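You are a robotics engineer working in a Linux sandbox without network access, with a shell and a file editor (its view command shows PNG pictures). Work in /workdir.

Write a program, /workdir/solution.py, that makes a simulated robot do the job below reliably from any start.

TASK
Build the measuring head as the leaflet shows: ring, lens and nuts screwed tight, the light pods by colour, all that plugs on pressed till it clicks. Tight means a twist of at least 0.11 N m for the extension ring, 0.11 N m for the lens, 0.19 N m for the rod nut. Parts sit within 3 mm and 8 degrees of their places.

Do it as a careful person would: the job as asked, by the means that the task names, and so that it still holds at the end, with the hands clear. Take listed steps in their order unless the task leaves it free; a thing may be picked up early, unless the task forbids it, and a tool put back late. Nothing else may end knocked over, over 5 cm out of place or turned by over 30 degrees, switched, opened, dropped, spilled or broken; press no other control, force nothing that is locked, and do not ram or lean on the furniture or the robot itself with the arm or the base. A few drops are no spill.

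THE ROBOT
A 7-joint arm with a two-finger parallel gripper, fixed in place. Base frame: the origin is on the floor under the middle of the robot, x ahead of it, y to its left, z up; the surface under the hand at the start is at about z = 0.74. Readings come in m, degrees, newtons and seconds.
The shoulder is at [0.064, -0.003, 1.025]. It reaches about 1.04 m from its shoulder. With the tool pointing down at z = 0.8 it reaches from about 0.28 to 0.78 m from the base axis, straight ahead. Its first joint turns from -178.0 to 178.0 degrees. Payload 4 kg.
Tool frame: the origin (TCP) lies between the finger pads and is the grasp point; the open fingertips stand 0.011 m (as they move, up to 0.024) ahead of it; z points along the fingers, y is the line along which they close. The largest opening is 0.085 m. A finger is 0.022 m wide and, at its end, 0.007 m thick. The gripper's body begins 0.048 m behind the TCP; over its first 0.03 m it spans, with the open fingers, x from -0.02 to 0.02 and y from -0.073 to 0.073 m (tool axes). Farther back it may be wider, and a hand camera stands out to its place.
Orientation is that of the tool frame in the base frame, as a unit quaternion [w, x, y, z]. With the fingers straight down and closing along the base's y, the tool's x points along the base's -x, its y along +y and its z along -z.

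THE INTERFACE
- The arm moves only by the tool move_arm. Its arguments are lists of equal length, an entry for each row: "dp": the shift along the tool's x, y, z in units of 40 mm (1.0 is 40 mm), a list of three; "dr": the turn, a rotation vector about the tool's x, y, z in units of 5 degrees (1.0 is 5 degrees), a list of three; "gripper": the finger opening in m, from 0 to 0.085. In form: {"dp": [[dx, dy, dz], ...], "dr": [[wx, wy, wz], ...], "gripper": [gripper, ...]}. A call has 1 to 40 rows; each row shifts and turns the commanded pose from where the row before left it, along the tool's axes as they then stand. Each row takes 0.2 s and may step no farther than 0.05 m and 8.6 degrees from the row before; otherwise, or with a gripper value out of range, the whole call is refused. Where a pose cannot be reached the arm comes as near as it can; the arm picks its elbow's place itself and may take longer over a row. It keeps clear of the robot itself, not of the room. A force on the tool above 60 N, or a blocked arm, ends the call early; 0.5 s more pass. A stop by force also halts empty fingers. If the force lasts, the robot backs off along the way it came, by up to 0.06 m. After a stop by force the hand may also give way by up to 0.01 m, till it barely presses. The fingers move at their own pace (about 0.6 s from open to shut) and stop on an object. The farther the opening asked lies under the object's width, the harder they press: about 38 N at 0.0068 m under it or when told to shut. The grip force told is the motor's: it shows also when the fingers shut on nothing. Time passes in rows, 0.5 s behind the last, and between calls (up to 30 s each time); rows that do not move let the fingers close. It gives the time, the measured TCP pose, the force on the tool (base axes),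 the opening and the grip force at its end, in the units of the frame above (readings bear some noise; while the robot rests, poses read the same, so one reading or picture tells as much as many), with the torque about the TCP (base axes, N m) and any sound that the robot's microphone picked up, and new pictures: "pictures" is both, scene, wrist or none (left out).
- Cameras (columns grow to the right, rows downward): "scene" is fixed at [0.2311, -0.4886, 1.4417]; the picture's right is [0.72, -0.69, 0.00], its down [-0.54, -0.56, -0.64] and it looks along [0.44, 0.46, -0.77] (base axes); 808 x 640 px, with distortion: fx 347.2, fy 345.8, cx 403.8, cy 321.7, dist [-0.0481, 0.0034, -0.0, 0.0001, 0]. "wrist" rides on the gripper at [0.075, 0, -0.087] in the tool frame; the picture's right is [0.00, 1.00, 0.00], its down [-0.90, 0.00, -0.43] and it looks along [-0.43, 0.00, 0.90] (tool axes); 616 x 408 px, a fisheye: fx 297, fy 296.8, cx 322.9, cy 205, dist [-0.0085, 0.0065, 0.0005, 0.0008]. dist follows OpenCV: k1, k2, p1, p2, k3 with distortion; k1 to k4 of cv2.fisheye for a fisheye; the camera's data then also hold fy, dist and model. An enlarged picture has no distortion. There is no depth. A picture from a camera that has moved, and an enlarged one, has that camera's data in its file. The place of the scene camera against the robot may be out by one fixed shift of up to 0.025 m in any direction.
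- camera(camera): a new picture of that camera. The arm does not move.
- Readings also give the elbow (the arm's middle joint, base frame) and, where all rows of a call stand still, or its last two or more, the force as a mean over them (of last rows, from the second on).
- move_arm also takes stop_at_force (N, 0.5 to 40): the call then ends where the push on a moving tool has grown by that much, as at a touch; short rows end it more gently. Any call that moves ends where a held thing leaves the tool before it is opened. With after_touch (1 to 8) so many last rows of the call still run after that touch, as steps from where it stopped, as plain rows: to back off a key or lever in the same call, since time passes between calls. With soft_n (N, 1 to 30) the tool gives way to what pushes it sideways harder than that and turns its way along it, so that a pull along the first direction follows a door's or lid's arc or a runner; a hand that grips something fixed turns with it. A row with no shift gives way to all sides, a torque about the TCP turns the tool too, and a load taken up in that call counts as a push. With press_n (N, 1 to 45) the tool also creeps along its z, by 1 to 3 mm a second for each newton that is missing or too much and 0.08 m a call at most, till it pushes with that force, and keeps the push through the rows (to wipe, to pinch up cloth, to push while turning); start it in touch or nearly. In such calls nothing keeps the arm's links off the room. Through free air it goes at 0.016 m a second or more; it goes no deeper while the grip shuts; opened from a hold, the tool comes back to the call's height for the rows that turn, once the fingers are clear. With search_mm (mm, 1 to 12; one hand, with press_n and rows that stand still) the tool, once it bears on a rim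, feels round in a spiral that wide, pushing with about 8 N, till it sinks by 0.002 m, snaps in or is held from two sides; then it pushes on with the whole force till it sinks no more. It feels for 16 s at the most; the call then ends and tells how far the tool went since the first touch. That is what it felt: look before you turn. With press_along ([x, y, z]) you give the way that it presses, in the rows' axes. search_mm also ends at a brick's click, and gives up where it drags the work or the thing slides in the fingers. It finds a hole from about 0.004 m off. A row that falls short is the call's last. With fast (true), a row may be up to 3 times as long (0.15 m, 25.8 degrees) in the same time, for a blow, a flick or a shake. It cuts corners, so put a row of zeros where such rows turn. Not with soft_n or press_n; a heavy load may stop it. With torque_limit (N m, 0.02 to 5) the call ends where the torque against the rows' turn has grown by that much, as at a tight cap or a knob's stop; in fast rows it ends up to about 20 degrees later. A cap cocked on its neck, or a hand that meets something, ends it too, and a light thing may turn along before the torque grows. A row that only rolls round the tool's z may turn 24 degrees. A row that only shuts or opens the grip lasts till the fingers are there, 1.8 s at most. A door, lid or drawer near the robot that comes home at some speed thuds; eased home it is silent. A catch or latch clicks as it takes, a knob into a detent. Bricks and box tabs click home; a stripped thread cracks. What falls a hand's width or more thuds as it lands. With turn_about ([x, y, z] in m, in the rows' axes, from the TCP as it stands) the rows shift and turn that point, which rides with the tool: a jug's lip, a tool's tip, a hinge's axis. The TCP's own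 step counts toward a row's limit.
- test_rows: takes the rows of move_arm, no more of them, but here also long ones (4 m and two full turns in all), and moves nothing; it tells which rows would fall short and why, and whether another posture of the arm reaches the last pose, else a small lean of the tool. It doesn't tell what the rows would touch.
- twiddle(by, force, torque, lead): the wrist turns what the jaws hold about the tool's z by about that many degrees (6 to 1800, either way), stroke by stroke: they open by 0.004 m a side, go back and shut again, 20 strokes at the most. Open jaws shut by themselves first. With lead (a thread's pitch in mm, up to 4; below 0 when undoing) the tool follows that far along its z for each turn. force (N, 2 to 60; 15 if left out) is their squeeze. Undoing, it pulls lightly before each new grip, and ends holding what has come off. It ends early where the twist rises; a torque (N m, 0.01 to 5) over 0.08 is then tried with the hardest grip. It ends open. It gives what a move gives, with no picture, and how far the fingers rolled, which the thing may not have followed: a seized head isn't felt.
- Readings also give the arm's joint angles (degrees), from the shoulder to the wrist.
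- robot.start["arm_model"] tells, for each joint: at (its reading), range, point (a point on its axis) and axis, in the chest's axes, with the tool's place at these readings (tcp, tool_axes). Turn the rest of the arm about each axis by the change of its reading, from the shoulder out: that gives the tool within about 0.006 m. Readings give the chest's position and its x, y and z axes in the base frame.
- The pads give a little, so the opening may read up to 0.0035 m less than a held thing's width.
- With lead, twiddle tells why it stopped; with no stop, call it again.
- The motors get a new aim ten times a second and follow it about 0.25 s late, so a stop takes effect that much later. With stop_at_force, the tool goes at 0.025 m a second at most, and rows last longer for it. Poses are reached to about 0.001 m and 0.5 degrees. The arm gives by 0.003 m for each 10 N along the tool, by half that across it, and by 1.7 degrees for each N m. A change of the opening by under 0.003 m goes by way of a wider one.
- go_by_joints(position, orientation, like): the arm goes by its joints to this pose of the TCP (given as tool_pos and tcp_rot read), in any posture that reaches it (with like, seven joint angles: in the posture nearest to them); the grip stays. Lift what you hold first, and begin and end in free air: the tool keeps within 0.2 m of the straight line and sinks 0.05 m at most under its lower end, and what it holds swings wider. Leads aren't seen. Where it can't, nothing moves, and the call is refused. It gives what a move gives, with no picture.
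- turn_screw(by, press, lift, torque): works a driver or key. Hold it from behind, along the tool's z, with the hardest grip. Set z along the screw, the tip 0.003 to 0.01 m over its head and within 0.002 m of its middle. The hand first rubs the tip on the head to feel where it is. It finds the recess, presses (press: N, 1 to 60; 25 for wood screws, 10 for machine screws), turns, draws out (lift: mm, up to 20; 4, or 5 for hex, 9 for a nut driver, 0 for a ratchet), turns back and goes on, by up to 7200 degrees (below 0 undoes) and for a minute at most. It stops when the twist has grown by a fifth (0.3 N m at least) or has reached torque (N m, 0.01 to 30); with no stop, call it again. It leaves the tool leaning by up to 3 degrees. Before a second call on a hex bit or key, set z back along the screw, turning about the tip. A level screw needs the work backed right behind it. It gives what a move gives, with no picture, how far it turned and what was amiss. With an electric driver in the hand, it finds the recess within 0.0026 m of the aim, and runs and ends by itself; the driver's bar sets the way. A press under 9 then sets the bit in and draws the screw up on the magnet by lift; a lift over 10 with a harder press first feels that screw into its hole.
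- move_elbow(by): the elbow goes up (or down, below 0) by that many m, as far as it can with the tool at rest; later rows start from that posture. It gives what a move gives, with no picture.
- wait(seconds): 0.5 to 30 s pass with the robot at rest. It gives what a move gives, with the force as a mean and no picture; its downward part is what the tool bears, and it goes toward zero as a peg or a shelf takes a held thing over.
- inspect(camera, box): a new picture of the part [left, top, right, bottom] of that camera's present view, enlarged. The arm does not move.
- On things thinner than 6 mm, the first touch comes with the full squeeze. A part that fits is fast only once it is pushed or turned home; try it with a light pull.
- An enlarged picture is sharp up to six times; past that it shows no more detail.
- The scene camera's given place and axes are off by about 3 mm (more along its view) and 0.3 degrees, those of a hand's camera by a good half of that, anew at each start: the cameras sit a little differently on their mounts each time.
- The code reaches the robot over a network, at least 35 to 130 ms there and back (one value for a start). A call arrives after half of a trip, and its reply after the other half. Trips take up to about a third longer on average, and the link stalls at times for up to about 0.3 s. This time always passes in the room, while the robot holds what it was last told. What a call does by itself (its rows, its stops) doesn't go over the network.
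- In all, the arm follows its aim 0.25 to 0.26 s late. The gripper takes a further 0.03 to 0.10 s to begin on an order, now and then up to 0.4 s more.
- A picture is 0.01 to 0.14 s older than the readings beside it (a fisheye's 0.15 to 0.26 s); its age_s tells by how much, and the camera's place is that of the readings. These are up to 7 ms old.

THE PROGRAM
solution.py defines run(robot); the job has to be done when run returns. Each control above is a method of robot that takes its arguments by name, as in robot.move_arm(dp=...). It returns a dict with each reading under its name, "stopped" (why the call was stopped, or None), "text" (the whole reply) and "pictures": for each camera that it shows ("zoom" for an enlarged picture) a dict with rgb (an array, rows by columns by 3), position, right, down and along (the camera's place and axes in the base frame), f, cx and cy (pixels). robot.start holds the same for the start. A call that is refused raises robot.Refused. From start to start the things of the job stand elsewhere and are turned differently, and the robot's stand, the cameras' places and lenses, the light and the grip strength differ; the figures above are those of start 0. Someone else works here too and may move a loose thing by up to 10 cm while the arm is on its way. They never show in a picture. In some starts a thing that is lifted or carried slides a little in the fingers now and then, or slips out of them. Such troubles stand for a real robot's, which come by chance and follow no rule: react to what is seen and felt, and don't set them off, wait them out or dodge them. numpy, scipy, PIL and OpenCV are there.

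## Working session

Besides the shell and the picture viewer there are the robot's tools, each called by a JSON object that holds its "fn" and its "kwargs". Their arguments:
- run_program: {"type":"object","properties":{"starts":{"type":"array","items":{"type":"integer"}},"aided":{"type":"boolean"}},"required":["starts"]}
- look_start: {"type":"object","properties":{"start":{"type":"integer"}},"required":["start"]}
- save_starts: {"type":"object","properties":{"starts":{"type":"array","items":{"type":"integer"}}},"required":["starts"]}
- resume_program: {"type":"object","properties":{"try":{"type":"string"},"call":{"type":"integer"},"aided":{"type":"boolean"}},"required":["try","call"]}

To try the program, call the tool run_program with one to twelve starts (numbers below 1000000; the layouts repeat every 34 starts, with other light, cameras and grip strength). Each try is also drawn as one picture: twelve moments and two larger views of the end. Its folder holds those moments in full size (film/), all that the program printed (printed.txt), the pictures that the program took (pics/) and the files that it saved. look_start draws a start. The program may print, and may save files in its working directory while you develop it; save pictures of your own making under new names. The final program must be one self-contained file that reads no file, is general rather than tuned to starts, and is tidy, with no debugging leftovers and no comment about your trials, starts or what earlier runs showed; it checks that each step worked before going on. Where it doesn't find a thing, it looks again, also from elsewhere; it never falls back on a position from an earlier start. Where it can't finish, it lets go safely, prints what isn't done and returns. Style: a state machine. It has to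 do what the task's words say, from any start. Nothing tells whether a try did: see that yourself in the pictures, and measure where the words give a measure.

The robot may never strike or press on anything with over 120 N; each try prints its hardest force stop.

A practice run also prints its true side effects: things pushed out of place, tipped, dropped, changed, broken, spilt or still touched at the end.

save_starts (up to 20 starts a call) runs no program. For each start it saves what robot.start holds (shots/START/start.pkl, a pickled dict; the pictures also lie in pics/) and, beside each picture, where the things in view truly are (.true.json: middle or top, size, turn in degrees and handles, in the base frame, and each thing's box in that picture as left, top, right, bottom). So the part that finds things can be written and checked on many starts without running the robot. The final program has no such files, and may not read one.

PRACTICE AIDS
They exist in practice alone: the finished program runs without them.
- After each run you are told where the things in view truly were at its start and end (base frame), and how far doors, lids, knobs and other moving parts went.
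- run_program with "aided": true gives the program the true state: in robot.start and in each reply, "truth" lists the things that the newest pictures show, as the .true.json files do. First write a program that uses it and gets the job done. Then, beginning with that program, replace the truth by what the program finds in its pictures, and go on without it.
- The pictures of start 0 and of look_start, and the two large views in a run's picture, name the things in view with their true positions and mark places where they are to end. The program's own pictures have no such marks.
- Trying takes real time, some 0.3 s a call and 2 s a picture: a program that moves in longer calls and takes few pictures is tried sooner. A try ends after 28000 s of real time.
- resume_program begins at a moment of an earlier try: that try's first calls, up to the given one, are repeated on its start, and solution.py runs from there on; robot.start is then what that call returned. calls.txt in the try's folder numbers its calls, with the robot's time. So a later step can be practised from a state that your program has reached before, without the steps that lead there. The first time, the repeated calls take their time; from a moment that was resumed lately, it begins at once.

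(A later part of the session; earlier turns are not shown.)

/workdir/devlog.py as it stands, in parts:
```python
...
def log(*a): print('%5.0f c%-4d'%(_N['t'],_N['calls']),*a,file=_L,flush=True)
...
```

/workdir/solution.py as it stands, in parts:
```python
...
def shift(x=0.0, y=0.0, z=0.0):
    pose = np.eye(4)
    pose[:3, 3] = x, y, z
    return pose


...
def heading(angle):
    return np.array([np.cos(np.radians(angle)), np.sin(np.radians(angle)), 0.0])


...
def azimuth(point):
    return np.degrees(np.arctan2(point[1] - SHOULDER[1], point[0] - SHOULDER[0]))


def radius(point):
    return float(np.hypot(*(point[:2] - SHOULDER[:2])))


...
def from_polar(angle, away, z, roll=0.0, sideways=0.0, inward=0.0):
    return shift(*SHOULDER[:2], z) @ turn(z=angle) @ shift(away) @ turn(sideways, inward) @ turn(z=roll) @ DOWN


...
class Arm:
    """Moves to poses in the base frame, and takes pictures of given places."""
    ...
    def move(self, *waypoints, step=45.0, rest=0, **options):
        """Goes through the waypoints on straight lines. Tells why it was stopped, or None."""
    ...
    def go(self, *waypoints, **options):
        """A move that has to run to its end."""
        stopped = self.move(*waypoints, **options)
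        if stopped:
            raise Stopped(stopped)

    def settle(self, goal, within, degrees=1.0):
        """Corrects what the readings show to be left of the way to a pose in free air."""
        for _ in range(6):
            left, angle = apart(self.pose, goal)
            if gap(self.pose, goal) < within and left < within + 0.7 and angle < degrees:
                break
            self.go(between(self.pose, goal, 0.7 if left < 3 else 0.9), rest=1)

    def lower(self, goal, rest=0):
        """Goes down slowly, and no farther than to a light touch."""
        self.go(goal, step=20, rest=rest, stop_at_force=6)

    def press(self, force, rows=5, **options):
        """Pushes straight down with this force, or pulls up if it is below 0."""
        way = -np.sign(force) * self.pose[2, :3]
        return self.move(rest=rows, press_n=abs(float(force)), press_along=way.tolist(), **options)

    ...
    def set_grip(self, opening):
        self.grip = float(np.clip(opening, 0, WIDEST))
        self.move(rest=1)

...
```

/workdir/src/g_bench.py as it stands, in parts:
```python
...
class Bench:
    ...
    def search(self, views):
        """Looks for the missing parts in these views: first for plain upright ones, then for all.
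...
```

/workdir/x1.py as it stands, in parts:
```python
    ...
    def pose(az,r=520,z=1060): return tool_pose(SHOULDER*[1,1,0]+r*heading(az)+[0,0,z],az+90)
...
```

```bash
cd /workdir; for s in 178 183 186; do echo == $s; grep -E "calibrate|EXC|STOPPED" runs/031_start$s/log.txt | cut -c1-200; sed -n '/INSERT ring/,$p' runs/031_start$s/log.txt | cut -c1-235; done | head -130
```

```text
== 178
   46 c29       calibrate pic19 (array([486.52, 277.15, 740.  ]), np.float64(-44.98), 0.82, array([-0.84, -0.39, -0.79, -0.13,  0.04,  0.12]))
   99 c53     STOPPED in carry stopped in row 5: the held thing left the tool; the commanded pose is now the measured one [465.2 109.1 848.5] [38.8, 32.4, 34.1, 109.1, -24.6, 45.9, 37.2]
  219 c109  INSERT ring roll-3 tilt0 j[44, 39, 18, 90, -14, 54, 8] e2
  226 c116      measure_held pic47 change [ 0.12  0.02 -0.14] turn [ 0.02  0.28 -0.  ] share 0.81 TRUE-EST [-0.6  0.3 -0.3] tilt 1 yaw -19.0
  226 c116  SCREW  e2
  229 c117      move_arm {'press_n': 5.0} off [0.1 0.4 3.2] F [-0.83, 0.72, 3.39] w 31.3 37.5 
  294 c118      twiddle {'by': 1800, 'force': 15, 'torque': 0.08, 'lead': 1.0} off [-1.1 -0.4  2.9] F [-0.11, -0.27, -0.08] w 47.1 0.0 {'fingers rolled': 920.0, 'strokes': 6}
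  319 c119      twiddle {'by': 1800, 'force': 15, 'torque': 0.08, 'lead': 1.0} off [ 0.  -0.7  3. ] F [0.1, 0.07, 0.04] w 47.1 0.1 {'stopped': 'the twist at the wrist rose to the torque asked for', 'fingers rolled': 143.0, 'strokes': 3
  319 c119  TIGHTEN  e2
  324 c120      move_arm {} off [-0.5 -1.5  1.1] F [0.5, -0.3, -0.4] w 47.1 0.0  T [-0.01, 0.01, 0.01] j7 19.6
  324 c121      move_arm {} off [-0.4 -0.4  1.2] F [0.4, 0.3, 0.8] w 47.1 0.1  T [-0.04, 0.02, 0.0] j7 19.4
  326 c122      move_arm {} off [-0.7 -0.3  1.3] F [0.15, 0.0, 0.31] w 31.7 37.0  T [-0.03, -0.03, 0.0] j7 19.5
  328 c123      move_arm {'torque_limit': 0.2} off [-0.6 -0.2  1.2] F [-0.3, 0.0, 0.2] w 31.7 37.3 {'stopped': 'stopped in row 5: the torque grew by the amount asked; the commanded pose is now the measured one', 'stopped in row 5': 'th
  329 c124      move_arm {} off [-0.5 -0.2  1.3] F [-0.45, -0.08, -0.1] w 47.5 0.1  T [0.02, -0.01, -0.04] j7 10.6
  329 c124  CHECK  e2
  331 c126      measure_seated pic48 off [-0.05  0.    0.27] share 0.84 TRUE-EST [-0.5 -0.1  0. ] tilt 0 yaw -14.0
  337 c129  GRASP lens mount r577 az84 z775 roll6 tilt0 e1
  340 c131      measure_resting pic50 lens moved [0.37 1.07] share 0.80 TRUE-EST [-0.4  0.1 -0.5] tilt 0 yaw -63.0
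  351 c137      measure_held pic51 change [-0.32 -0.    0.15] turn [-0.15 -0.42 -0.  ] share 0.76 TRUE-EST [0.4 0.3 0.4] tilt 1 yaw -123.0
  351 c138  INSERT lens roll-3 tilt1 j[30, 38, -6, 90, 5, 52, -7] e1
  354 c141      measure_held pic53 change [-0.06 -0.    0.08] turn [-0.03 -0.16 -0.  ] share 0.77 TRUE-EST [ 0.1 -0.2  0.1] tilt 0 yaw -123.0
  356 c142      move_arm {'press_n': 5.0} off [-0.2  0.1  2.6] F [-0.99, -0.69, 3.07] w 31.9 37.6 
  420 c143      twiddle {'by': 1800, 'force': 15, 'torque': 0.08, 'lead': 1.0} off [-0.9 -0.1  2. ] F [-0.03, 0.14, -0.62] w 47.6 0.1 {'fingers rolled': 920.0, 'strokes': 6}
  446 c144      twiddle {'by': 1800, 'force': 15, 'torque': 0.08, 'lead': 1.0} off [-0.5 -0.3  1.8] F [-0.09, 0.08, 0.08] w 47.1 0.1 {'stopped': 'the twist at the wrist rose to the torque asked for', 'fingers rolled': 120.0, 'strokes':
  446 c144  TIGHTEN  e1
  450 c145      move_arm {} off [-0.7  0.1  1.5] F [-1.3, 0.0, 0.5] w 47.1 0.1  T [-0.01, -0.05, -0.01] j7 19.1
  451 c146      move_arm {} off [-0.5 -0.1  1.6] F [-0.08, -0.04, 0.15] w 31.8 37.3  T [0.01, 0.03, -0.04] j7 19.2
  454 c147      move_arm {'torque_limit': 0.2} off [-0.5 -0.2  1.5] F [0.5, 0.4, 0.0] w 31.8 37.4 {'stopped': 'stopped in row 5: the torque grew by the amount asked; the commanded pose is now the measured one', 'stopped in row 5': 'the
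  454 c148      move_arm {} off [-0.5 -0.1  1.5] F [0.32, 0.25, -0.05] w 47.3 0.1  T [0.0, 0.01, -0.01] j7 10.2
  454 c148  FAKE POP
  456 c150      measure_seated pic54 off [0.06 0.07 0.2 ] share 0.77 TRUE-EST [-0.5 -0.1  0.5] tilt 0 yaw -119.0
  456 c150  RESEAT lens e0
  461 c153      move_arm {'press_n': 10.0} off [-0.7 -0.1 26.7] F [-2.33, -1.51, 7.75] w 14.5 0.1 
  463 c154      move_arm {'press_n': 25.0} off [-0.8  0.  26.6] F [-6.44, -4.25, 22.63] w 14.8 0.6 
  464 c155      move_arm {'press_n': 40.0} off [ 0.7  1.2 26.6] F [-9.1, -4.96, 37.22] w 14.8 2.6 {'heard': 'pop'}
  466 c156      move_arm {'press_n': 1.5} off [-0.5 -0.1 26.4] F [-2.89, -1.05, 13.87] w 14.1 0.2 
  466 c156  FINISH  e0
  468 c157  END real 638 s cpu 66 pics 54
== 183
   46 c29       calibrate pic19 (array([486.08, 418.74, 740.  ]), np.float64(-44.9), 0.78, array([-0.71, -0.24,  2.64, -0.11, -0.05,  0.07]))
  136 c77     STOPPED in carry stopped in row 8: the held thing left the tool; the commanded pose is now the measured one [399.  441.5 858. ] [73.4, 47.4, 39.0, 79.1, -30.3, 64.2, 23.6]
  223 c125  INSERT ring roll1 tilt0 j[65, 54, 45, 69, -37, 72, 24] e4
  225 c127      measure_held pic51 change [ 0.16  0.   -0.18] turn [-0.06  0.32  0.  ] share 0.74 TRUE-EST [ 0.  -0.4 -0.6] tilt 0 yaw 16.0
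  225 c127  SCREW  e4
  228 c128      move_arm {'press_n': 5.0} off [ 0.5 -0.1  3. ] F [0.81, -0.98, 2.99] w 32.1 31.1 
  291 c129      twiddle {'by': 1800, 'force': 15, 'torque': 0.08, 'lead': 1.0} off [0.9 0.  1. ] F [0.13, -0.06, -0.07] w 47.9 0.1 {'fingers rolled': 910.0, 'strokes': 6}
  317 c130      twiddle {'by': 1800, 'force': 15, 'torque': 0.08, 'lead': 1.0} off [0.7 0.3 2. ] F [0.02, 0.2, -0.11] w 47.9 0.0 {'stopped': 'the twist at the wrist rose to the torque asked for', 'fingers rolled': 143.0, 'strokes': 3}
  317 c130  TIGHTEN  e4
  321 c131      move_arm {} off [1.2 0.  0.4] F [0.4, 0.5, 0.4] w 47.9 0.1  T [-0.01, -0.01, 0.0] j7 22.3
  322 c132      move_arm {} off [0.1 0.4 0.7] F [-0.2, -0.6, 0.0] w 47.9 0.1  T [0.0, 0.02, -0.02] j7 21.7
  323 c133      move_arm {} off [0.3 0.4 0.6] F [0.51, -0.08, 0.13] w 31.1 31.9  T [-0.02, -0.03, 0.03] j7 21.8
  326 c134      move_arm {'torque_limit': 0.2} off [ 0.1 -0.1  0.5] F [0.8, -0.8, 0.9] w 31.1 31.6 {'stopped': 'stopped in row 7: the torque grew by the amount asked; the commanded pose is now the measured one', 'stopped in row 7': 'th
  327 c135      move_arm {} off [-0.  -0.1  0.5] F [0.13, -0.08, 0.11] w 48.4 0.0  T [0.02, 0.0, -0.01] j7 7.9
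  327 c135  CHECK  e4
  329 c137      measure_seated pic52 off [-0.27  0.17 -0.12] share 0.89 TRUE-EST [-0.1  0.3  0. ] tilt 0 yaw 16.0
  334 c139  GRASP lens mount r609 az73 z775 roll2 tilt0 e1
  337 c141      measure_resting pic54 lens moved [0.59 0.84] share 0.82 TRUE-EST [-0.3  0.3 -0.5] tilt 0 yaw 33.0
  348 c148      measure_held pic55 change [-0.33  0.05 -0.13] turn [ 0.1   0.01 -0.  ] share 0.72 TRUE-EST [ 0.1 -0.1 -0.4] tilt 0 yaw 3.0
  348 c149  INSERT lens roll1 tilt0 j[41, 49, -7, 67, 6, 64, -3] e1
  351 c152      measure_held pic57 change [-0.03  0.01  0.04] turn [ 0.01  0.03 -0.  ] share 0.76 TRUE-EST [ 0.2  0.3 -0.3] tilt 0 yaw 3.0
  353 c153      move_arm {'press_n': 5.0} off [0.1 0.1 2.6] F [0.64, -0.78, 3.07] w 32.0 31.8 
  416 c154      twiddle {'by': 1800, 'force': 15, 'torque': 0.08, 'lead': 1.0} off [ 0.2 -0.1  1.6] F [0.01, -0.03, 0.19] w 47.5 0.0 {'fingers rolled': 900.0, 'strokes': 6}
  443 c155      twiddle {'by': 1800, 'force': 15, 'torque': 0.08, 'lead': 1.0} off [ 0.1 -0.5  1.7] F [-0.21, 0.03, -0.08] w 47.5 0.0 {'stopped': 'the twist at the wrist rose to the torque asked for', 'fingers rolled': 143.0, 'strokes'
  443 c155  TIGHTEN  e1
  447 c156      move_arm {} off [ 0.4 -1.1  1.1] F [0.9, 0.3, -0.6] w 47.5 0.1  T [-0.01, -0.06, 0.0] j7 20.6
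  448 c157      move_arm {} off [-0.5 -0.8  1.4] F [-0.7, 0.7, 0.3] w 47.5 0.1  T [-0.02, -0.02, -0.01] j7 20.8
  449 c158      move_arm {} off [ 0.  -0.8  1.7] F [0.61, -0.15, 0.07] w 31.1 31.2  T [0.0, -0.02, 0.02] j7 20.8
  452 c159      move_arm {'torque_limit': 0.2} off [ 0.1 -0.4  1.6] F [-0.6, 0.0, 1.1] w 31.5 31.7 {'stopped': 'stopped in row 7: the torque grew by the amount asked; the commanded pose is now the measured one', 'stopped in row 7': 'th
  453 c160      move_arm {} off [ 0.1 -0.4  1.7] F [0.06, 0.18, 0.05] w 47.5 0.1  T [-0.01, -0.03, 0.03] j7 7.9
  453 c160  FAKE POP
  455 c162      measure_seated pic58 off [-0.23  0.14  0.44] share 0.79 TRUE-EST [-0.1  0.3  0.5] tilt 0 yaw 5.0
  455 c162  RESEAT lens e0
  460 c165      move_arm {'press_n': 10.0} off [-1.1 -0.7 26.5] F [-1.87, -1.64, 6.78] w 14.4 0.1 
  462 c166      move_arm {'press_n': 25.0} off [-1.1 -0.6 26.4] F [-6.05, -5.98, 22.47] w 14.4 0.6 
  464 c167      move_arm {'press_n': 40.0} off [ 0.8  0.7 26.7] F [-7.5, -7.88, 38.0] w 14.9 1.7 {'heard': 'pop'}
  465 c168      move_arm {'press_n': 1.5} off [-0.6 -0.6 26.6] F [-3.3, -2.87, 16.85] w 14.4 0.7 
  465 c168  FINISH  e0
  467 c169  END real 644 s cpu 53 pics 58
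== 186
   48 c29       calibrate pic19 (array([592.49, 241.94, 740.  ]), np.float64(-45.0), 0.82, array([ 0.74, -0.15,  1.57, -0.07,  0.12, -0.19]))
  121 c65   INSERT ring roll6 tilt0 j[28, 47, 6, 70, -5, 63, 9] e1
  127 c70       measure_held pic32 change [ 0.14  0.01 -0.18] turn [-0.01  0.28  0.  ] share 0.81 TRUE-EST [-0.6  0.2  0.1] tilt 1 yaw 150.0
  130 c71       move_arm {'press_n': 5.0} off [ 0.  -0.   2.9] F [-1.16, -0.57, 3.18] w 31.9 41.8 
  193 c72       twiddle {'by': 1800, 'force': 15, 'torque': 0.08, 'lead': 1.0} off [ 1.  -0.5  1.2] F [-0.05, -0.26, 0.16] w 48.2 0.2 {'fingers rolled': 920.0, 'strokes': 6}
  219 c73       twiddle {'by': 1800, 'force': 15, 'torque': 0.08, 'lead': 1.0} off [ 0.3 -0.4  0.4] F [0.17, -0.12, -0.11] w 48.2 0.1 {'stopped': 'the twist at the wrist rose to the torque asked for', 'fingers rolled': 136.0, 'strokes'
  219 c73   TIGHTEN  e1
  223 c74       move_arm {} off [ 0.6 -0.4  0.1] F [0.3, 1.1, 0.4] w 48.2 0.1  T [-0.02, 0.01, 0.02] j7 22.0
  224 c75       move_arm {} off [-0.1 -0.2  0.7] F [-0.69, 0.57, 0.43] w 31.6 41.5  T [0.06, 0.05, 0.01] j7 22.0
  227 c76       move_arm {'torque_limit': 0.2} off [-0.2 -0.3  0.4] F [-0.9, 1.5, 0.0] w 31.6 41.6 {'stopped': 'stopped in row 7: the torque grew by the amount asked; the commanded pose is now the measured one', 'stopped in row 7': 'th
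  228 c77       move_arm {} off [ 0.1 -0.4  1.3] F [-0.16, 0.06, -0.1] w 48.6 0.0  T [0.01, 0.01, -0.02] j7 9.3
  230 c79       measure_seated pic33 off [-0.12  0.03 -0.2 ] share 0.89 TRUE-EST [0.5 0.1 0. ] tilt 0 yaw 150.0
  235 c82   GRASP lens mount r545 az54 z775 roll6 tilt0 e1
  239 c84       measure_resting pic35 lens moved [-0.52 -0.89] share 0.84 TRUE-EST [ 0.2 -0.4 -0.5] tilt 0 yaw -123.0
  248 c89       measure_held pic36 change [-0.22  0.02 -0.02] turn [-0.03  0.05  0.  ] share 0.78 TRUE-EST [-0.4 -0.1  0. ] tilt 0 yaw -153.0
  248 c90   INSERT lens roll6 tilt0 j[21, 47, -7, 71, 6, 62, 2] e1
  254 c96       measure_held pic38 change [-0.04  0.    0.07] turn [-0.01 -0.05  0.  ] share 0.77 TRUE-EST [0.3 0.4 0.4] tilt 0 yaw -154.0
  256 c97       move_arm {'press_n': 5.0} off [-0.1 -0.1  2.7] F [-1.91, -0.65, 3.14] w 32.1 41.8 
  320 c98       twiddle {'by': 1800, 'force': 15, 'torque': 0.08, 'lead': 1.0} off [ 0.4 -0.2  2. ] F [0.1, 0.06, -0.38] w 47.5 0.3 {'fingers rolled': 910.0, 'strokes': 6}
  346 c99       twiddle {'by': 1800, 'force': 15, 'torque': 0.08, 'lead': 1.0} off [ 0.4 -0.3  2.8] F [0.0, 0.14, 0.04] w 47.5 0.0 {'stopped': 'the twist at the wrist rose to the torque asked for', 'fingers rolled': 143.0, 'strokes': 3
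  346 c99   TIGHTEN  e1
  350 c100      move_arm {} off [ 1.  -0.6  1. ] F [-0.5, 0.6, -1.0] w 47.5 0.0  T [-0.01, 0.03, 0.02] j7 22.4
  351 c101      move_arm {} off [0.2 0.2 1. ] F [0.2, 0.0, 0.6] w 47.5 0.1  T [-0.03, 0.03, 0.02] j7 22.1
  352 c102      move_arm {} off [0.3 0.1 1.2] F [0.09, 0.36, 0.13] w 31.6 41.2  T [0.01, -0.01, -0.01] j7 22.2
  355 c103      move_arm {'torque_limit': 0.2} off [0.3 0.1 1.2] F [-0.3, 0.1, -0.6] w 31.6 42.1 {'stopped': 'stopped in row 6: the torque grew by the amount asked; the commanded pose is now the measured one', 'stopped in row 6': 'the 
  356 c104      move_arm {} off [0.3 0.2 1.2] F [0.01, -0.28, -0.09] w 47.3 0.1  T [-0.03, -0.02, -0.02] j7 10.1
  356 c104  FAKE POP
  358 c106      measure_seated pic39 off [-0.06  0.29  0.24] share 0.84 TRUE-EST [0.5 0.1 0.5] tilt 0 yaw -153.0
  358 c106  RESEAT lens e0
  363 c109      move_arm {'press_n': 10.0} off [ 0.5  0.2 26.8] F [-2.05, -1.07, 7.28] w 14.3 0.1 
  365 c110      move_arm {'press_n': 25.0} off [ 0.6  0.1 26.7] F [-7.42, -3.64, 22.47] w 14.3 0.9 
  366 c111      move_arm {'press_n': 40.0} off [ 2.3  1.1 26.8] F [-9.88, -4.46, 36.77] w 15.0 2.9 {'heard': 'pop'}
  368 c112      move_arm {'press_n': 1.5} off [ 1.2  0.3 26.6] F [-3.73, -1.9, 15.82] w 14.3 0.0 
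  368 c112  FINISH  e0
  370 c113  END real 512 s cpu 34 pics 39
```

```bash
cd /workdir && cat > x3.py <<'E'

def run(robot):
    np.set_printoptions(suppress=True,precision=1,linewidth=200)
    class Spy:
        start=dict(robot.start); Refused=robot.Refused
        def __getattr__(s,n):
            def g(**k):
                r=getattr(robot,n)(**k); Spy.last=r
                if 'press_n' in k or r.get('heard') or r.get('stopped'): print(n,k.get('press_n'),np.array(r['tool_pos'])*1000,r.get('mean force',r['contact_force']),r.get('heard'),r['stopped'],'w%.1f'%(1000*r['width']))
                return r
            return g
    Spy.start['pictures']={}
    arm=Arm(Spy()); seat=np.array([592.5,241.9,790.])
    def truth(tag):
        r=robot.camera(camera='scene'); print(tag,[(t['name'],t['centre'],t['tilt']) for t in r['truth'] if t['name'] in('camera','lens')])
    def at(z): return from_polar(azimuth(seat),radius(seat),z,0)
    def pull(tag):
        arm.grip=44; arm.go(at(870)); arm.settle(at(870),0.5); arm.lower(at(825)); arm.settle(at(825),0.5); arm.set_grip(0)
        print('PULL',tag)
        for f in (-3,-5): 
            arm.press(f,rows=4)
            if arm.pose[2,3]>827.5: break
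        print('lifted',arm.pose[2,3]-825)
        arm.press(3,rows=6); arm.set_grip(44); arm.go(at(870)); truth('after pull')
    def push(lean,forces):
        print('PUSH',lean)
        arm.grip=14; arm.go(at(860)); arm.settle(at(858),0.5); arm.press(6)
        for f in forces:
            way=(-np.array([0,0,1.])-np.tan(np.radians(lean))*heading(azimuth(seat)))@arm.pose[:3,:3]
            arm.move(rest=5,press_n=float(f),press_along=(way/np.linalg.norm(way)).tolist())
        arm.move(rest=5,press_n=1.5,press_along=(way/np.linalg.norm(way)).tolist())
        arm.go(at(875)); truth('after push')
    def knock():
        print('KNOCK')
        side=heading(azimuth(seat)); p=shift(*-32*side)@at(838)
        arm.grip=0; arm.go(shift(z=40)@p); arm.go(p); arm.popped=False
        for i in range(14):
            arm.move(shift(*(1.5 if i>1 else 2.5)*side)@arm.pose,rest=2); print('  ',arm.pose[:3,3],Spy.last.get('mean force'))
            if arm.popped: break
        arm.go(p); arm.go(shift(z=40)@p); truth('after knock')
    truth('start'); pull('after 40 N pop')
    knock(); push(8,(15,22,28,35)); pull('after reseat'); push(12,(15,25,35))
E
cat src/[a-h]_*.py x3.py > solution.py
```

```text
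(no output)
```

{"fn": "resume_program", "kwargs": {"try": "031_start186", "call": 113, "aided": true}}

```text
start 186: the program ran to its end; ended at 446 s after 67 calls; force stops 0; side effects: none; picture: runs/032_start186/film.png
truly, at the start (base frame, m): spacer tube middle [0.406, 0.549, 0.785], turned -52.0 degrees; spacer tube middle [0.434, 0.512, 0.785], turned -52.0 degrees; light bridge middle [0.806, 0.231, 0.748], turned 140.0 degrees; camera middle [0.234, 0.376, 0.755], turned 54.0 degrees; extension ring middle [0.422, 0.363, 0.748], turned 165.0 degrees; lens middle [0.38, 0.44, 0.758], turned -123.0 degrees; filter middle [0.564, 0.392, 0.745], turned -54.0 degrees; line laser middle [0.503, 0.672, 0.761], turned 130.0 degrees; line laser middle [0.646, 0.341, 0.761], turned 45.0 degrees; light driver middle [0.479, 0.236, 0.749], turned 115.0 degrees; rod nut middle [0.754, 0.156, 0.747], turned 66.0 degrees; rod nut middle [0.79, 0.122, 0.747], turned -113.0 degrees; light pod middle [0.672, -0.011, 0.747], turned 89.0 degrees; light pod middle [0.563, -0.014, 0.747], turned 137.0 degrees; light pod middle [0.726, -0.015, 0.747], turned -174.0 degrees; light pod middle [0.598, 0.073, 0.747], turned -92.0 degrees
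truly, at the end (base frame, m): spacer tube middle [0.406, 0.549, 0.785], turned -52.0 degrees; spacer tube middle [0.434, 0.512, 0.785], turned -52.0 degrees; light bridge middle [0.806, 0.231, 0.748], turned 140.0 degrees; camera middle [0.593, 0.242, 0.767], turned 45.0 degrees; extension ring middle [0.593, 0.242, 0.786], turned 150.0 degrees; lens middle [0.593, 0.242, 0.809], turned -154.0 degrees; filter middle [0.564, 0.392, 0.745], turned -54.0 degrees; line laser middle [0.503, 0.672, 0.761], turned 130.0 degrees; line laser middle [0.646, 0.341, 0.761], turned 45.0 degrees; light driver middle [0.479, 0.236, 0.749], turned 115.0 degrees; rod nut middle [0.754, 0.156, 0.747], turned 66.0 degrees; rod nut middle [0.79, 0.122, 0.747], turned -113.0 degrees; light pod middle [0.672, -0.011, 0.747], turned 89.0 degrees; light pod middle [0.563, -0.014, 0.747], turned 137.0 degrees; light pod middle [0.726, -0.015, 0.747], turned -174.0 degrees; light pod middle [0.598, 0.073, 0.747], turned -92.0 degrees
start [('camera', [0.593, 0.242, 0.767], 0), ('lens', [0.593, 0.242, 0.809], 0)]
PULL after 40 N pop
move_arm 3.0 [592.3 241.3 827.2] [-0.86, 0.69, -1.39] None None w32.0
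move_arm 5.0 [592.3 241.4 830.7] [-0.15, 0.15, -1.9] None None w32.0
lifted 5.7000000000000455
move_arm 3.0 [592.3 241.6 825.6] [-0.84, -0.48, 1.43] None None w32.0
after pull [('camera', [0.593, 0.242, 0.768], 0), ('lens', [0.593, 0.242, 0.81], 0)]
KNOCK
   [565.9 229.2 838.4] [0.22, 0.4, 0.25]
   [567.6 230.5 838.4] [-0.11, -0.12, -0.32]
   [569.  230.9 838.6] [-0.11, -0.23, 0.13]
   [570.9 232.3 838.8] [-0.31, -0.23, 0.2]
   [572.2 232.4 838.7] [-0.97, -0.2, 0.59]
   [573.3 232.9 838.8] [-0.62, -0.36, 0.64]
   [574.4 233.4 838.7] [-1.09, -0.01, 0.46]
   [576.2 234.8 838.7] [-0.88, -0.53, 0.71]
   [577.5 235.2 838.9] [-0.5, -0.2, 0.09]
   [578.7 235.5 838.4] [-0.6, 0.19, 0.41]
   [579.8 235.8 838.2] [-0.69, 0.17, 0.5]
   [581.5 236.6 838.3] [-0.14, 0.27, 0.13]
   [583.4 237.2 838.7] [-0.06, -0.24, 0.07]
   [584.3 237.6 838.8] [-0.09, 0.0, 0.49]
after knock [('camera', [0.592, 0.242, 0.768], 0), ('lens', [0.592, 0.242, 0.81], 0)]
PUSH 8
move_arm 6.0 [593.6 241.7 851.4] [-0.3, 0.03, 2.36] None None w14.1
move_arm 15.0 [593.4 241.9 851.3] [-1.93, -1.08, 13.97] None None w14.1
move_arm 22.0 [593.4 242.1 851.3] [-2.73, -1.6, 21.31] None None w14.1
move_arm 28.0 [593.5 242.1 851.2] [-3.85, -2.04, 27.67] None None w14.1
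move_arm 35.0 [593.4 242.2 851.2] [-4.89, -2.3, 34.73] None None w14.2
move_arm 1.5 [593.7 242.1 851.4] [-0.5, -0.39, 10.26] None None w13.8
after push [('camera', [0.593, 0.242, 0.767], 0), ('lens', [0.593, 0.242, 0.809], 0)]
PULL after reseat
move_arm 3.0 [592.3 241.5 827.1] [-0.08, 0.15, -1.38] None None w31.9
move_arm 5.0 [592.9 242.  830.8] [-0.29, 0.17, -2.29] None None w31.9
lifted 5.7999999999999545
move_arm 3.0 [593.1 241.9 825.5] [-0.83, -0.5, 1.25] None None w31.9
after pull [('camera', [0.593, 0.242, 0.768], 0), ('lens', [0.593, 0.242, 0.81], 0)]
PUSH 12
move_arm 6.0 [593.3 242.7 851.3] [-0.28, 0.02, 2.92] None None w13.5
move_arm 15.0 [593.1 242.6 851.2] [-1.44, -0.75, 13.73] None None w13.5
move_arm 25.0 [593.1 242.6 851.1] [-2.66, -1.12, 23.84] None None w13.5
move_arm 35.0 [593.  242.7 851.1] [-4.03, -2.29, 34.75] None None w14.1
move_arm 1.5 [593.2 242.7 851.3] [-0.48, -0.23, 10.77] None None w13.8
after push [('camera', [0.593, 0.242, 0.767], 0), ('lens', [0.593, 0.242, 0.809], 0)]
```

```bash
cd /workdir && grep -A7 "INSERT camera" runs/031_start186/log.txt runs/031_start183/log.txt runs/031_start178/log.txt | grep press_n | cut -c1-170; python - <<'E'
s=open('/workdir/x3.py').read()
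s=s[:s.index("    truth('start')")]+'''    def replug(lift,z=825,w=44,roll=0):
        print('REPLUG',lift)
        at=lambda z: from_polar(azimuth(seat),radius(seat),z,roll)
        arm.grip=w; arm.go(at(870)); arm.settle(at(870),0.5); arm.lower(at(z)); arm.settle(at(z),0.5); arm.set_grip(0); p=arm.pose.copy(); print('grip at',p[:3,3],arm.width,arm.squeeze)
        for i in range(8):
            arm.press(-4,rows=5)
            if arm.pose[2,3]>p[2,3]+lift or (i>1 and arm.pose[2,3]<p[2,3]+1.5): break
        if arm.pose[2,3]>p[2,3]+9: arm.settle(shift(z=9)@p,0.4)
        arm.clicked=False
        for f in (10,17,25):
            arm.press(f)
            if arm.clicked: break
        arm.press(1.5,rows=3); arm.set_grip(w); arm.go(at(870)); truth('after replug')
        return arm.clicked
    truth('start')
    for lift in (7,14,30):
        if replug(lift): break
    else:
        replug(14,781,48,45-azimuth(seat))
    pull('after replug')
'''
open('/workdir/x3.py','w').write(s)
E
cat src/[a-h]_*.py x3.py > solution.py
```

```text
runs/031_start186/log.txt-  100 c50       move_arm {'press_n': 9.984000000000002} off [-0.1 -0.3 -0.4] F [-1.36, -0.9, 4.24] w 36.0 41.5 {'heard': 'snap'}
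runs/031_start186/log.txt-  101 c51       move_arm {'press_n': 1.5} off [-0.1 -0.3 -0.4] F [-1.14, -0.53, 2.71] w 36.0 41.7 
runs/031_start183/log.txt-  117 c63       move_arm {'press_n': 7.728000000000001} off [ 0.4 -0.5 -0.1] F [-0.97, -0.61, 2.46] w 36.1 32.0 {'heard': 'snap'}
runs/031_start183/log.txt-  118 c64       move_arm {'press_n': 1.5} off [ 0.4 -0.5 -0. ] F [-0.39, -0.7, 1.89] w 36.1 31.6 
runs/031_start178/log.txt-  164 c78       move_arm {'press_n': 9.048} off [-0.2 -0.2 -0.4] F [-1.93, -0.71, 2.44] w 36.1 37.4 {'heard': 'snap'}
runs/031_start178/log.txt-  166 c79       move_arm {'press_n': 1.5} off [-0.2 -0.2 -0.4] F [-2.73, 0.31, 1.82] w 36.1 37.5 
```

{"fn": "resume_program", "kwargs": {"try": "031_start186", "call": 113, "aided": true}}

```text
start 186: the program ran to its end; ended at 475 s after 82 calls; force stops 0; side effects: none; picture: runs/033_start186/film.png
truly, at the start (base frame, m): spacer tube middle [0.406, 0.549, 0.785], turned -52.0 degrees; spacer tube middle [0.434, 0.512, 0.785], turned -52.0 degrees; light bridge middle [0.806, 0.231, 0.748], turned 140.0 degrees; camera middle [0.234, 0.376, 0.755], turned 54.0 degrees; extension ring middle [0.422, 0.363, 0.748], turned 165.0 degrees; lens middle [0.38, 0.44, 0.758], turned -123.0 degrees; filter middle [0.564, 0.392, 0.745], turned -54.0 degrees; line laser middle [0.503, 0.672, 0.761], turned 130.0 degrees; line laser middle [0.646, 0.341, 0.761], turned 45.0 degrees; light driver middle [0.479, 0.236, 0.749], turned 115.0 degrees; rod nut middle [0.754, 0.156, 0.747], turned 66.0 degrees; rod nut middle [0.79, 0.122, 0.747], turned -113.0 degrees; light pod middle [0.672, -0.011, 0.747], turned 89.0 degrees; light pod middle [0.563, -0.014, 0.747], turned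 137.0 degrees; light pod middle [0.726, -0.015, 0.747], turned -174.0 degrees; light pod middle [0.598, 0.073, 0.747], turned -92.0 degrees
truly, at the end (base frame, m): spacer tube middle [0.406, 0.549, 0.785], turned -52.0 degrees; spacer tube middle [0.434, 0.512, 0.785], turned -52.0 degrees; light bridge middle [0.806, 0.231, 0.748], turned 140.0 degrees; camera middle [0.593, 0.242, 0.767], turned 45.0 degrees; extension ring middle [0.593, 0.242, 0.786], turned 150.0 degrees; lens middle [0.593, 0.242, 0.809], turned -153.0 degrees; filter middle [0.564, 0.392, 0.745], turned -54.0 degrees; line laser middle [0.503, 0.672, 0.761], turned 130.0 degrees; line laser middle [0.646, 0.341, 0.761], turned 45.0 degrees; light driver middle [0.479, 0.236, 0.749], turned 115.0 degrees; rod nut middle [0.754, 0.156, 0.747], turned 66.0 degrees; rod nut middle [0.79, 0.122, 0.747], turned -113.0 degrees; light pod middle [0.672, -0.011, 0.747], turned 89.0 degrees; light pod middle [0.563, -0.014, 0.747], turned 137.0 degrees; light pod middle [0.726, -0.015, 0.747], turned -174.0 degrees; light pod middle [0.598, 0.073, 0.747], turned -92.0 degrees
 241.5 825.9] 32.2 41.4
move_arm 4.0 [591.9 241.3 830.5] [0.01, -0.06, -1.45] None None w32.2
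move_arm 4.0 [592.  241.2 834. ] [-0.2, 0.02, -1.7] None None w32.2
move_arm 4.0 [592.  241.8 842.8] [0.21, -0.1, -1.71] None None w32.2
move_arm 10.0 [592.3 241.5 826. ] [-1.84, -0.75, 3.53] None None w32.2
move_arm 17.0 [592.4 241.6 825.9] [-4.86, -2.12, 13.8] None None w32.2
move_arm 25.0 [592.5 241.6 825.8] [-7.07, -2.76, 21.5] None None w32.2
move_arm 1.5 [592.6 241.6 826. ] [-2.13, -0.37, 6.87] None None w32.2
after replug [('camera', [0.593, 0.242, 0.767], 0), ('lens', [0.593, 0.242, 0.809], 0)]
REPLUG 30
grip at [592.3 241.6 825.1] 32.099999999999994 42.2
move_arm 4.0 [592.3 242.3 829.9] [-0.33, 0.07, -1.59] None None w32.1
move_arm 4.0 [592.2 242.4 833.2] [0.0, -0.06, -1.89] None None w32.1
move_arm 4.0 [592.3 242.  836.9] [-0.1, 0.02, -1.85] None None w32.1
move_arm 4.0 [592.4 242.2 846.3] [-0.04, -0.14, -1.63] None None w32.1
move_arm 4.0 [592.5 242.1 854. ] [0.02, -0.23, -1.92] None None w32.1
move_arm 4.0 [592.8 242.  862.8] [-0.1, 0.05, -1.65] None None w32.1
move_arm 10.0 [592.7 242.1 825.1] [-1.56, -0.89, 3.34] None None w32.1
move_arm 17.0 [592.8 242.1 825. ] [-4.8, -2.22, 13.84] None None w32.1
move_arm 25.0 [593.  242.3 825. ] [-7.45, -3.7, 21.41] None None w32.1
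move_arm 1.5 [592.7 241.9 825.1] [-1.88, -0.59, 6.31] None None w32.1
after replug [('camera', [0.593, 0.242, 0.767], 0), ('lens', [0.593, 0.242, 0.809], 0)]
REPLUG 14
move_arm None [592.8 242.2 781.3] [0.61, 1.05, 0.41] snap None w36.9
grip at [592.8 242.2 781.3] 36.900000000000006 41.2
move_arm 4.0 [592.8 242.2 781.3] [2.82, 2.92, -3.43] None None w36.9
move_arm 4.0 [592.8 242.2 781.3] [2.95, 2.95, -3.74] None None w36.9
move_arm 4.0 [592.8 242.2 781.3] [2.9, 2.73, -4.47] None None w36.9
move_arm 10.0 [592.8 242.2 781.3] [-1.59, 0.44, 8.94] None None w36.9
move_arm 17.0 [592.8 242.2 781.3] [-4.16, -0.78, 15.75] None None w36.9
move_arm 25.0 [592.8 242.2 781.3] [-7.07, -2.19, 23.76] None None w36.9
move_arm 1.5 [592.8 242.2 781.3] [-1.21, 0.77, 7.56] None None w36.9
after replug [('camera', [0.593, 0.242, 0.767], 0), ('lens', [0.593, 0.242, 0.809], 0)]
PULL after replug
move_arm 3.0 [592.8 242.4 825.4] [0.79, 0.54, -3.82] None None w31.9
move_arm 5.0 [592.8 242.4 825.4] [0.16, 0.19, -4.91] None None w31.9
lifted 0.39999999999997726
move_arm 3.0 [592.9 242.4 825.3] [-1.64, -0.82, 2.51] None None w31.9
after pull [('camera', [0.593, 0.242, 0.767], 0), ('lens', [0.593, 0.242, 0.809], 0)]
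```

```bash
cd /workdir; grep -A6 " PUSH" runs/02*/log.txt | grep -E "PUSH|press_n" | cut -c1-170 | head -30; python - <<'E'
import glob,re,collections
C=collections.defaultdict(collections.Counter)
for f in glob.glob('/workdir/runs/02[5-7]*/log.txt'):
    k=None
    for l in open(f):
        m=re.search(r'INSERT (\w+)',l)
        if m: k=m.group(1); n=0
        if 'press_n' in l and k:
            n+=1
            if 'snap' in l: C[k][n]+=1; k=None
for k,v in C.items(): print(k,sorted(v.items()))
E
```

```text
runs/024_start107/log.txt:  793 c332  PUSH  e6
runs/024_start107/log.txt-  797 c335      move_arm {'press_n': 10.0} off [ 0.5  0.  15. ] F [-1.26, -1.3, 7.23] w 22.1 0.3 
runs/024_start107/log.txt-  798 c336      move_arm {'press_n': 25.0} off [ 1.4  0.5 15. ] F [-4.0, -3.39, 22.12] w 22.9 2.7 
runs/024_start107/log.txt-  800 c337      move_arm {'press_n': 40.0} off [ 1.7  0.9 14.6] F [-6.94, -5.43, 37.66] w 23.9 5.4 
runs/024_start107/log.txt-  801 c338      move_arm {'press_n': 1.5} off [ 1.   0.2 15.4] F [-2.28, -1.73, 14.51] w 22.1 0.1 
runs/024_start131/log.txt:  600 c229  PUSH  e3
runs/024_start131/log.txt-  605 c233      move_arm {'press_n': 10.0} off [ 0.3  1.  13.8] F [-1.1, -0.81, 7.21] w 22.5 0.0 
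runs/024_start131/log.txt-  606 c234      move_arm {'press_n': 25.0} off [ 1.1  1.2 13.4] F [-3.48, -3.35, 22.51] w 23.2 2.0 
runs/024_start131/log.txt-  608 c235      move_arm {'press_n': 40.0} off [ 1.9  1.6 12.9] F [-5.8, -5.46, 37.84] w 24.3 5.0 
runs/024_start131/log.txt-  609 c236      move_arm {'press_n': 1.5} off [ 0.4  0.5 14.1] F [-1.69, -1.66, 14.33] w 22.3 0.0 
camera [(1, 15), (2, 8), (3, 1)]
filter [(1, 22), (2, 1)]
driver [(1, 19), (2, 4)]
laser [(1, 11), (2, 32), (3, 3)]
white [(1, 19), (2, 2)]
blue [(1, 18), (2, 3)]
green [(1, 19), (2, 2)]
red [(1, 16), (2, 5)]
```

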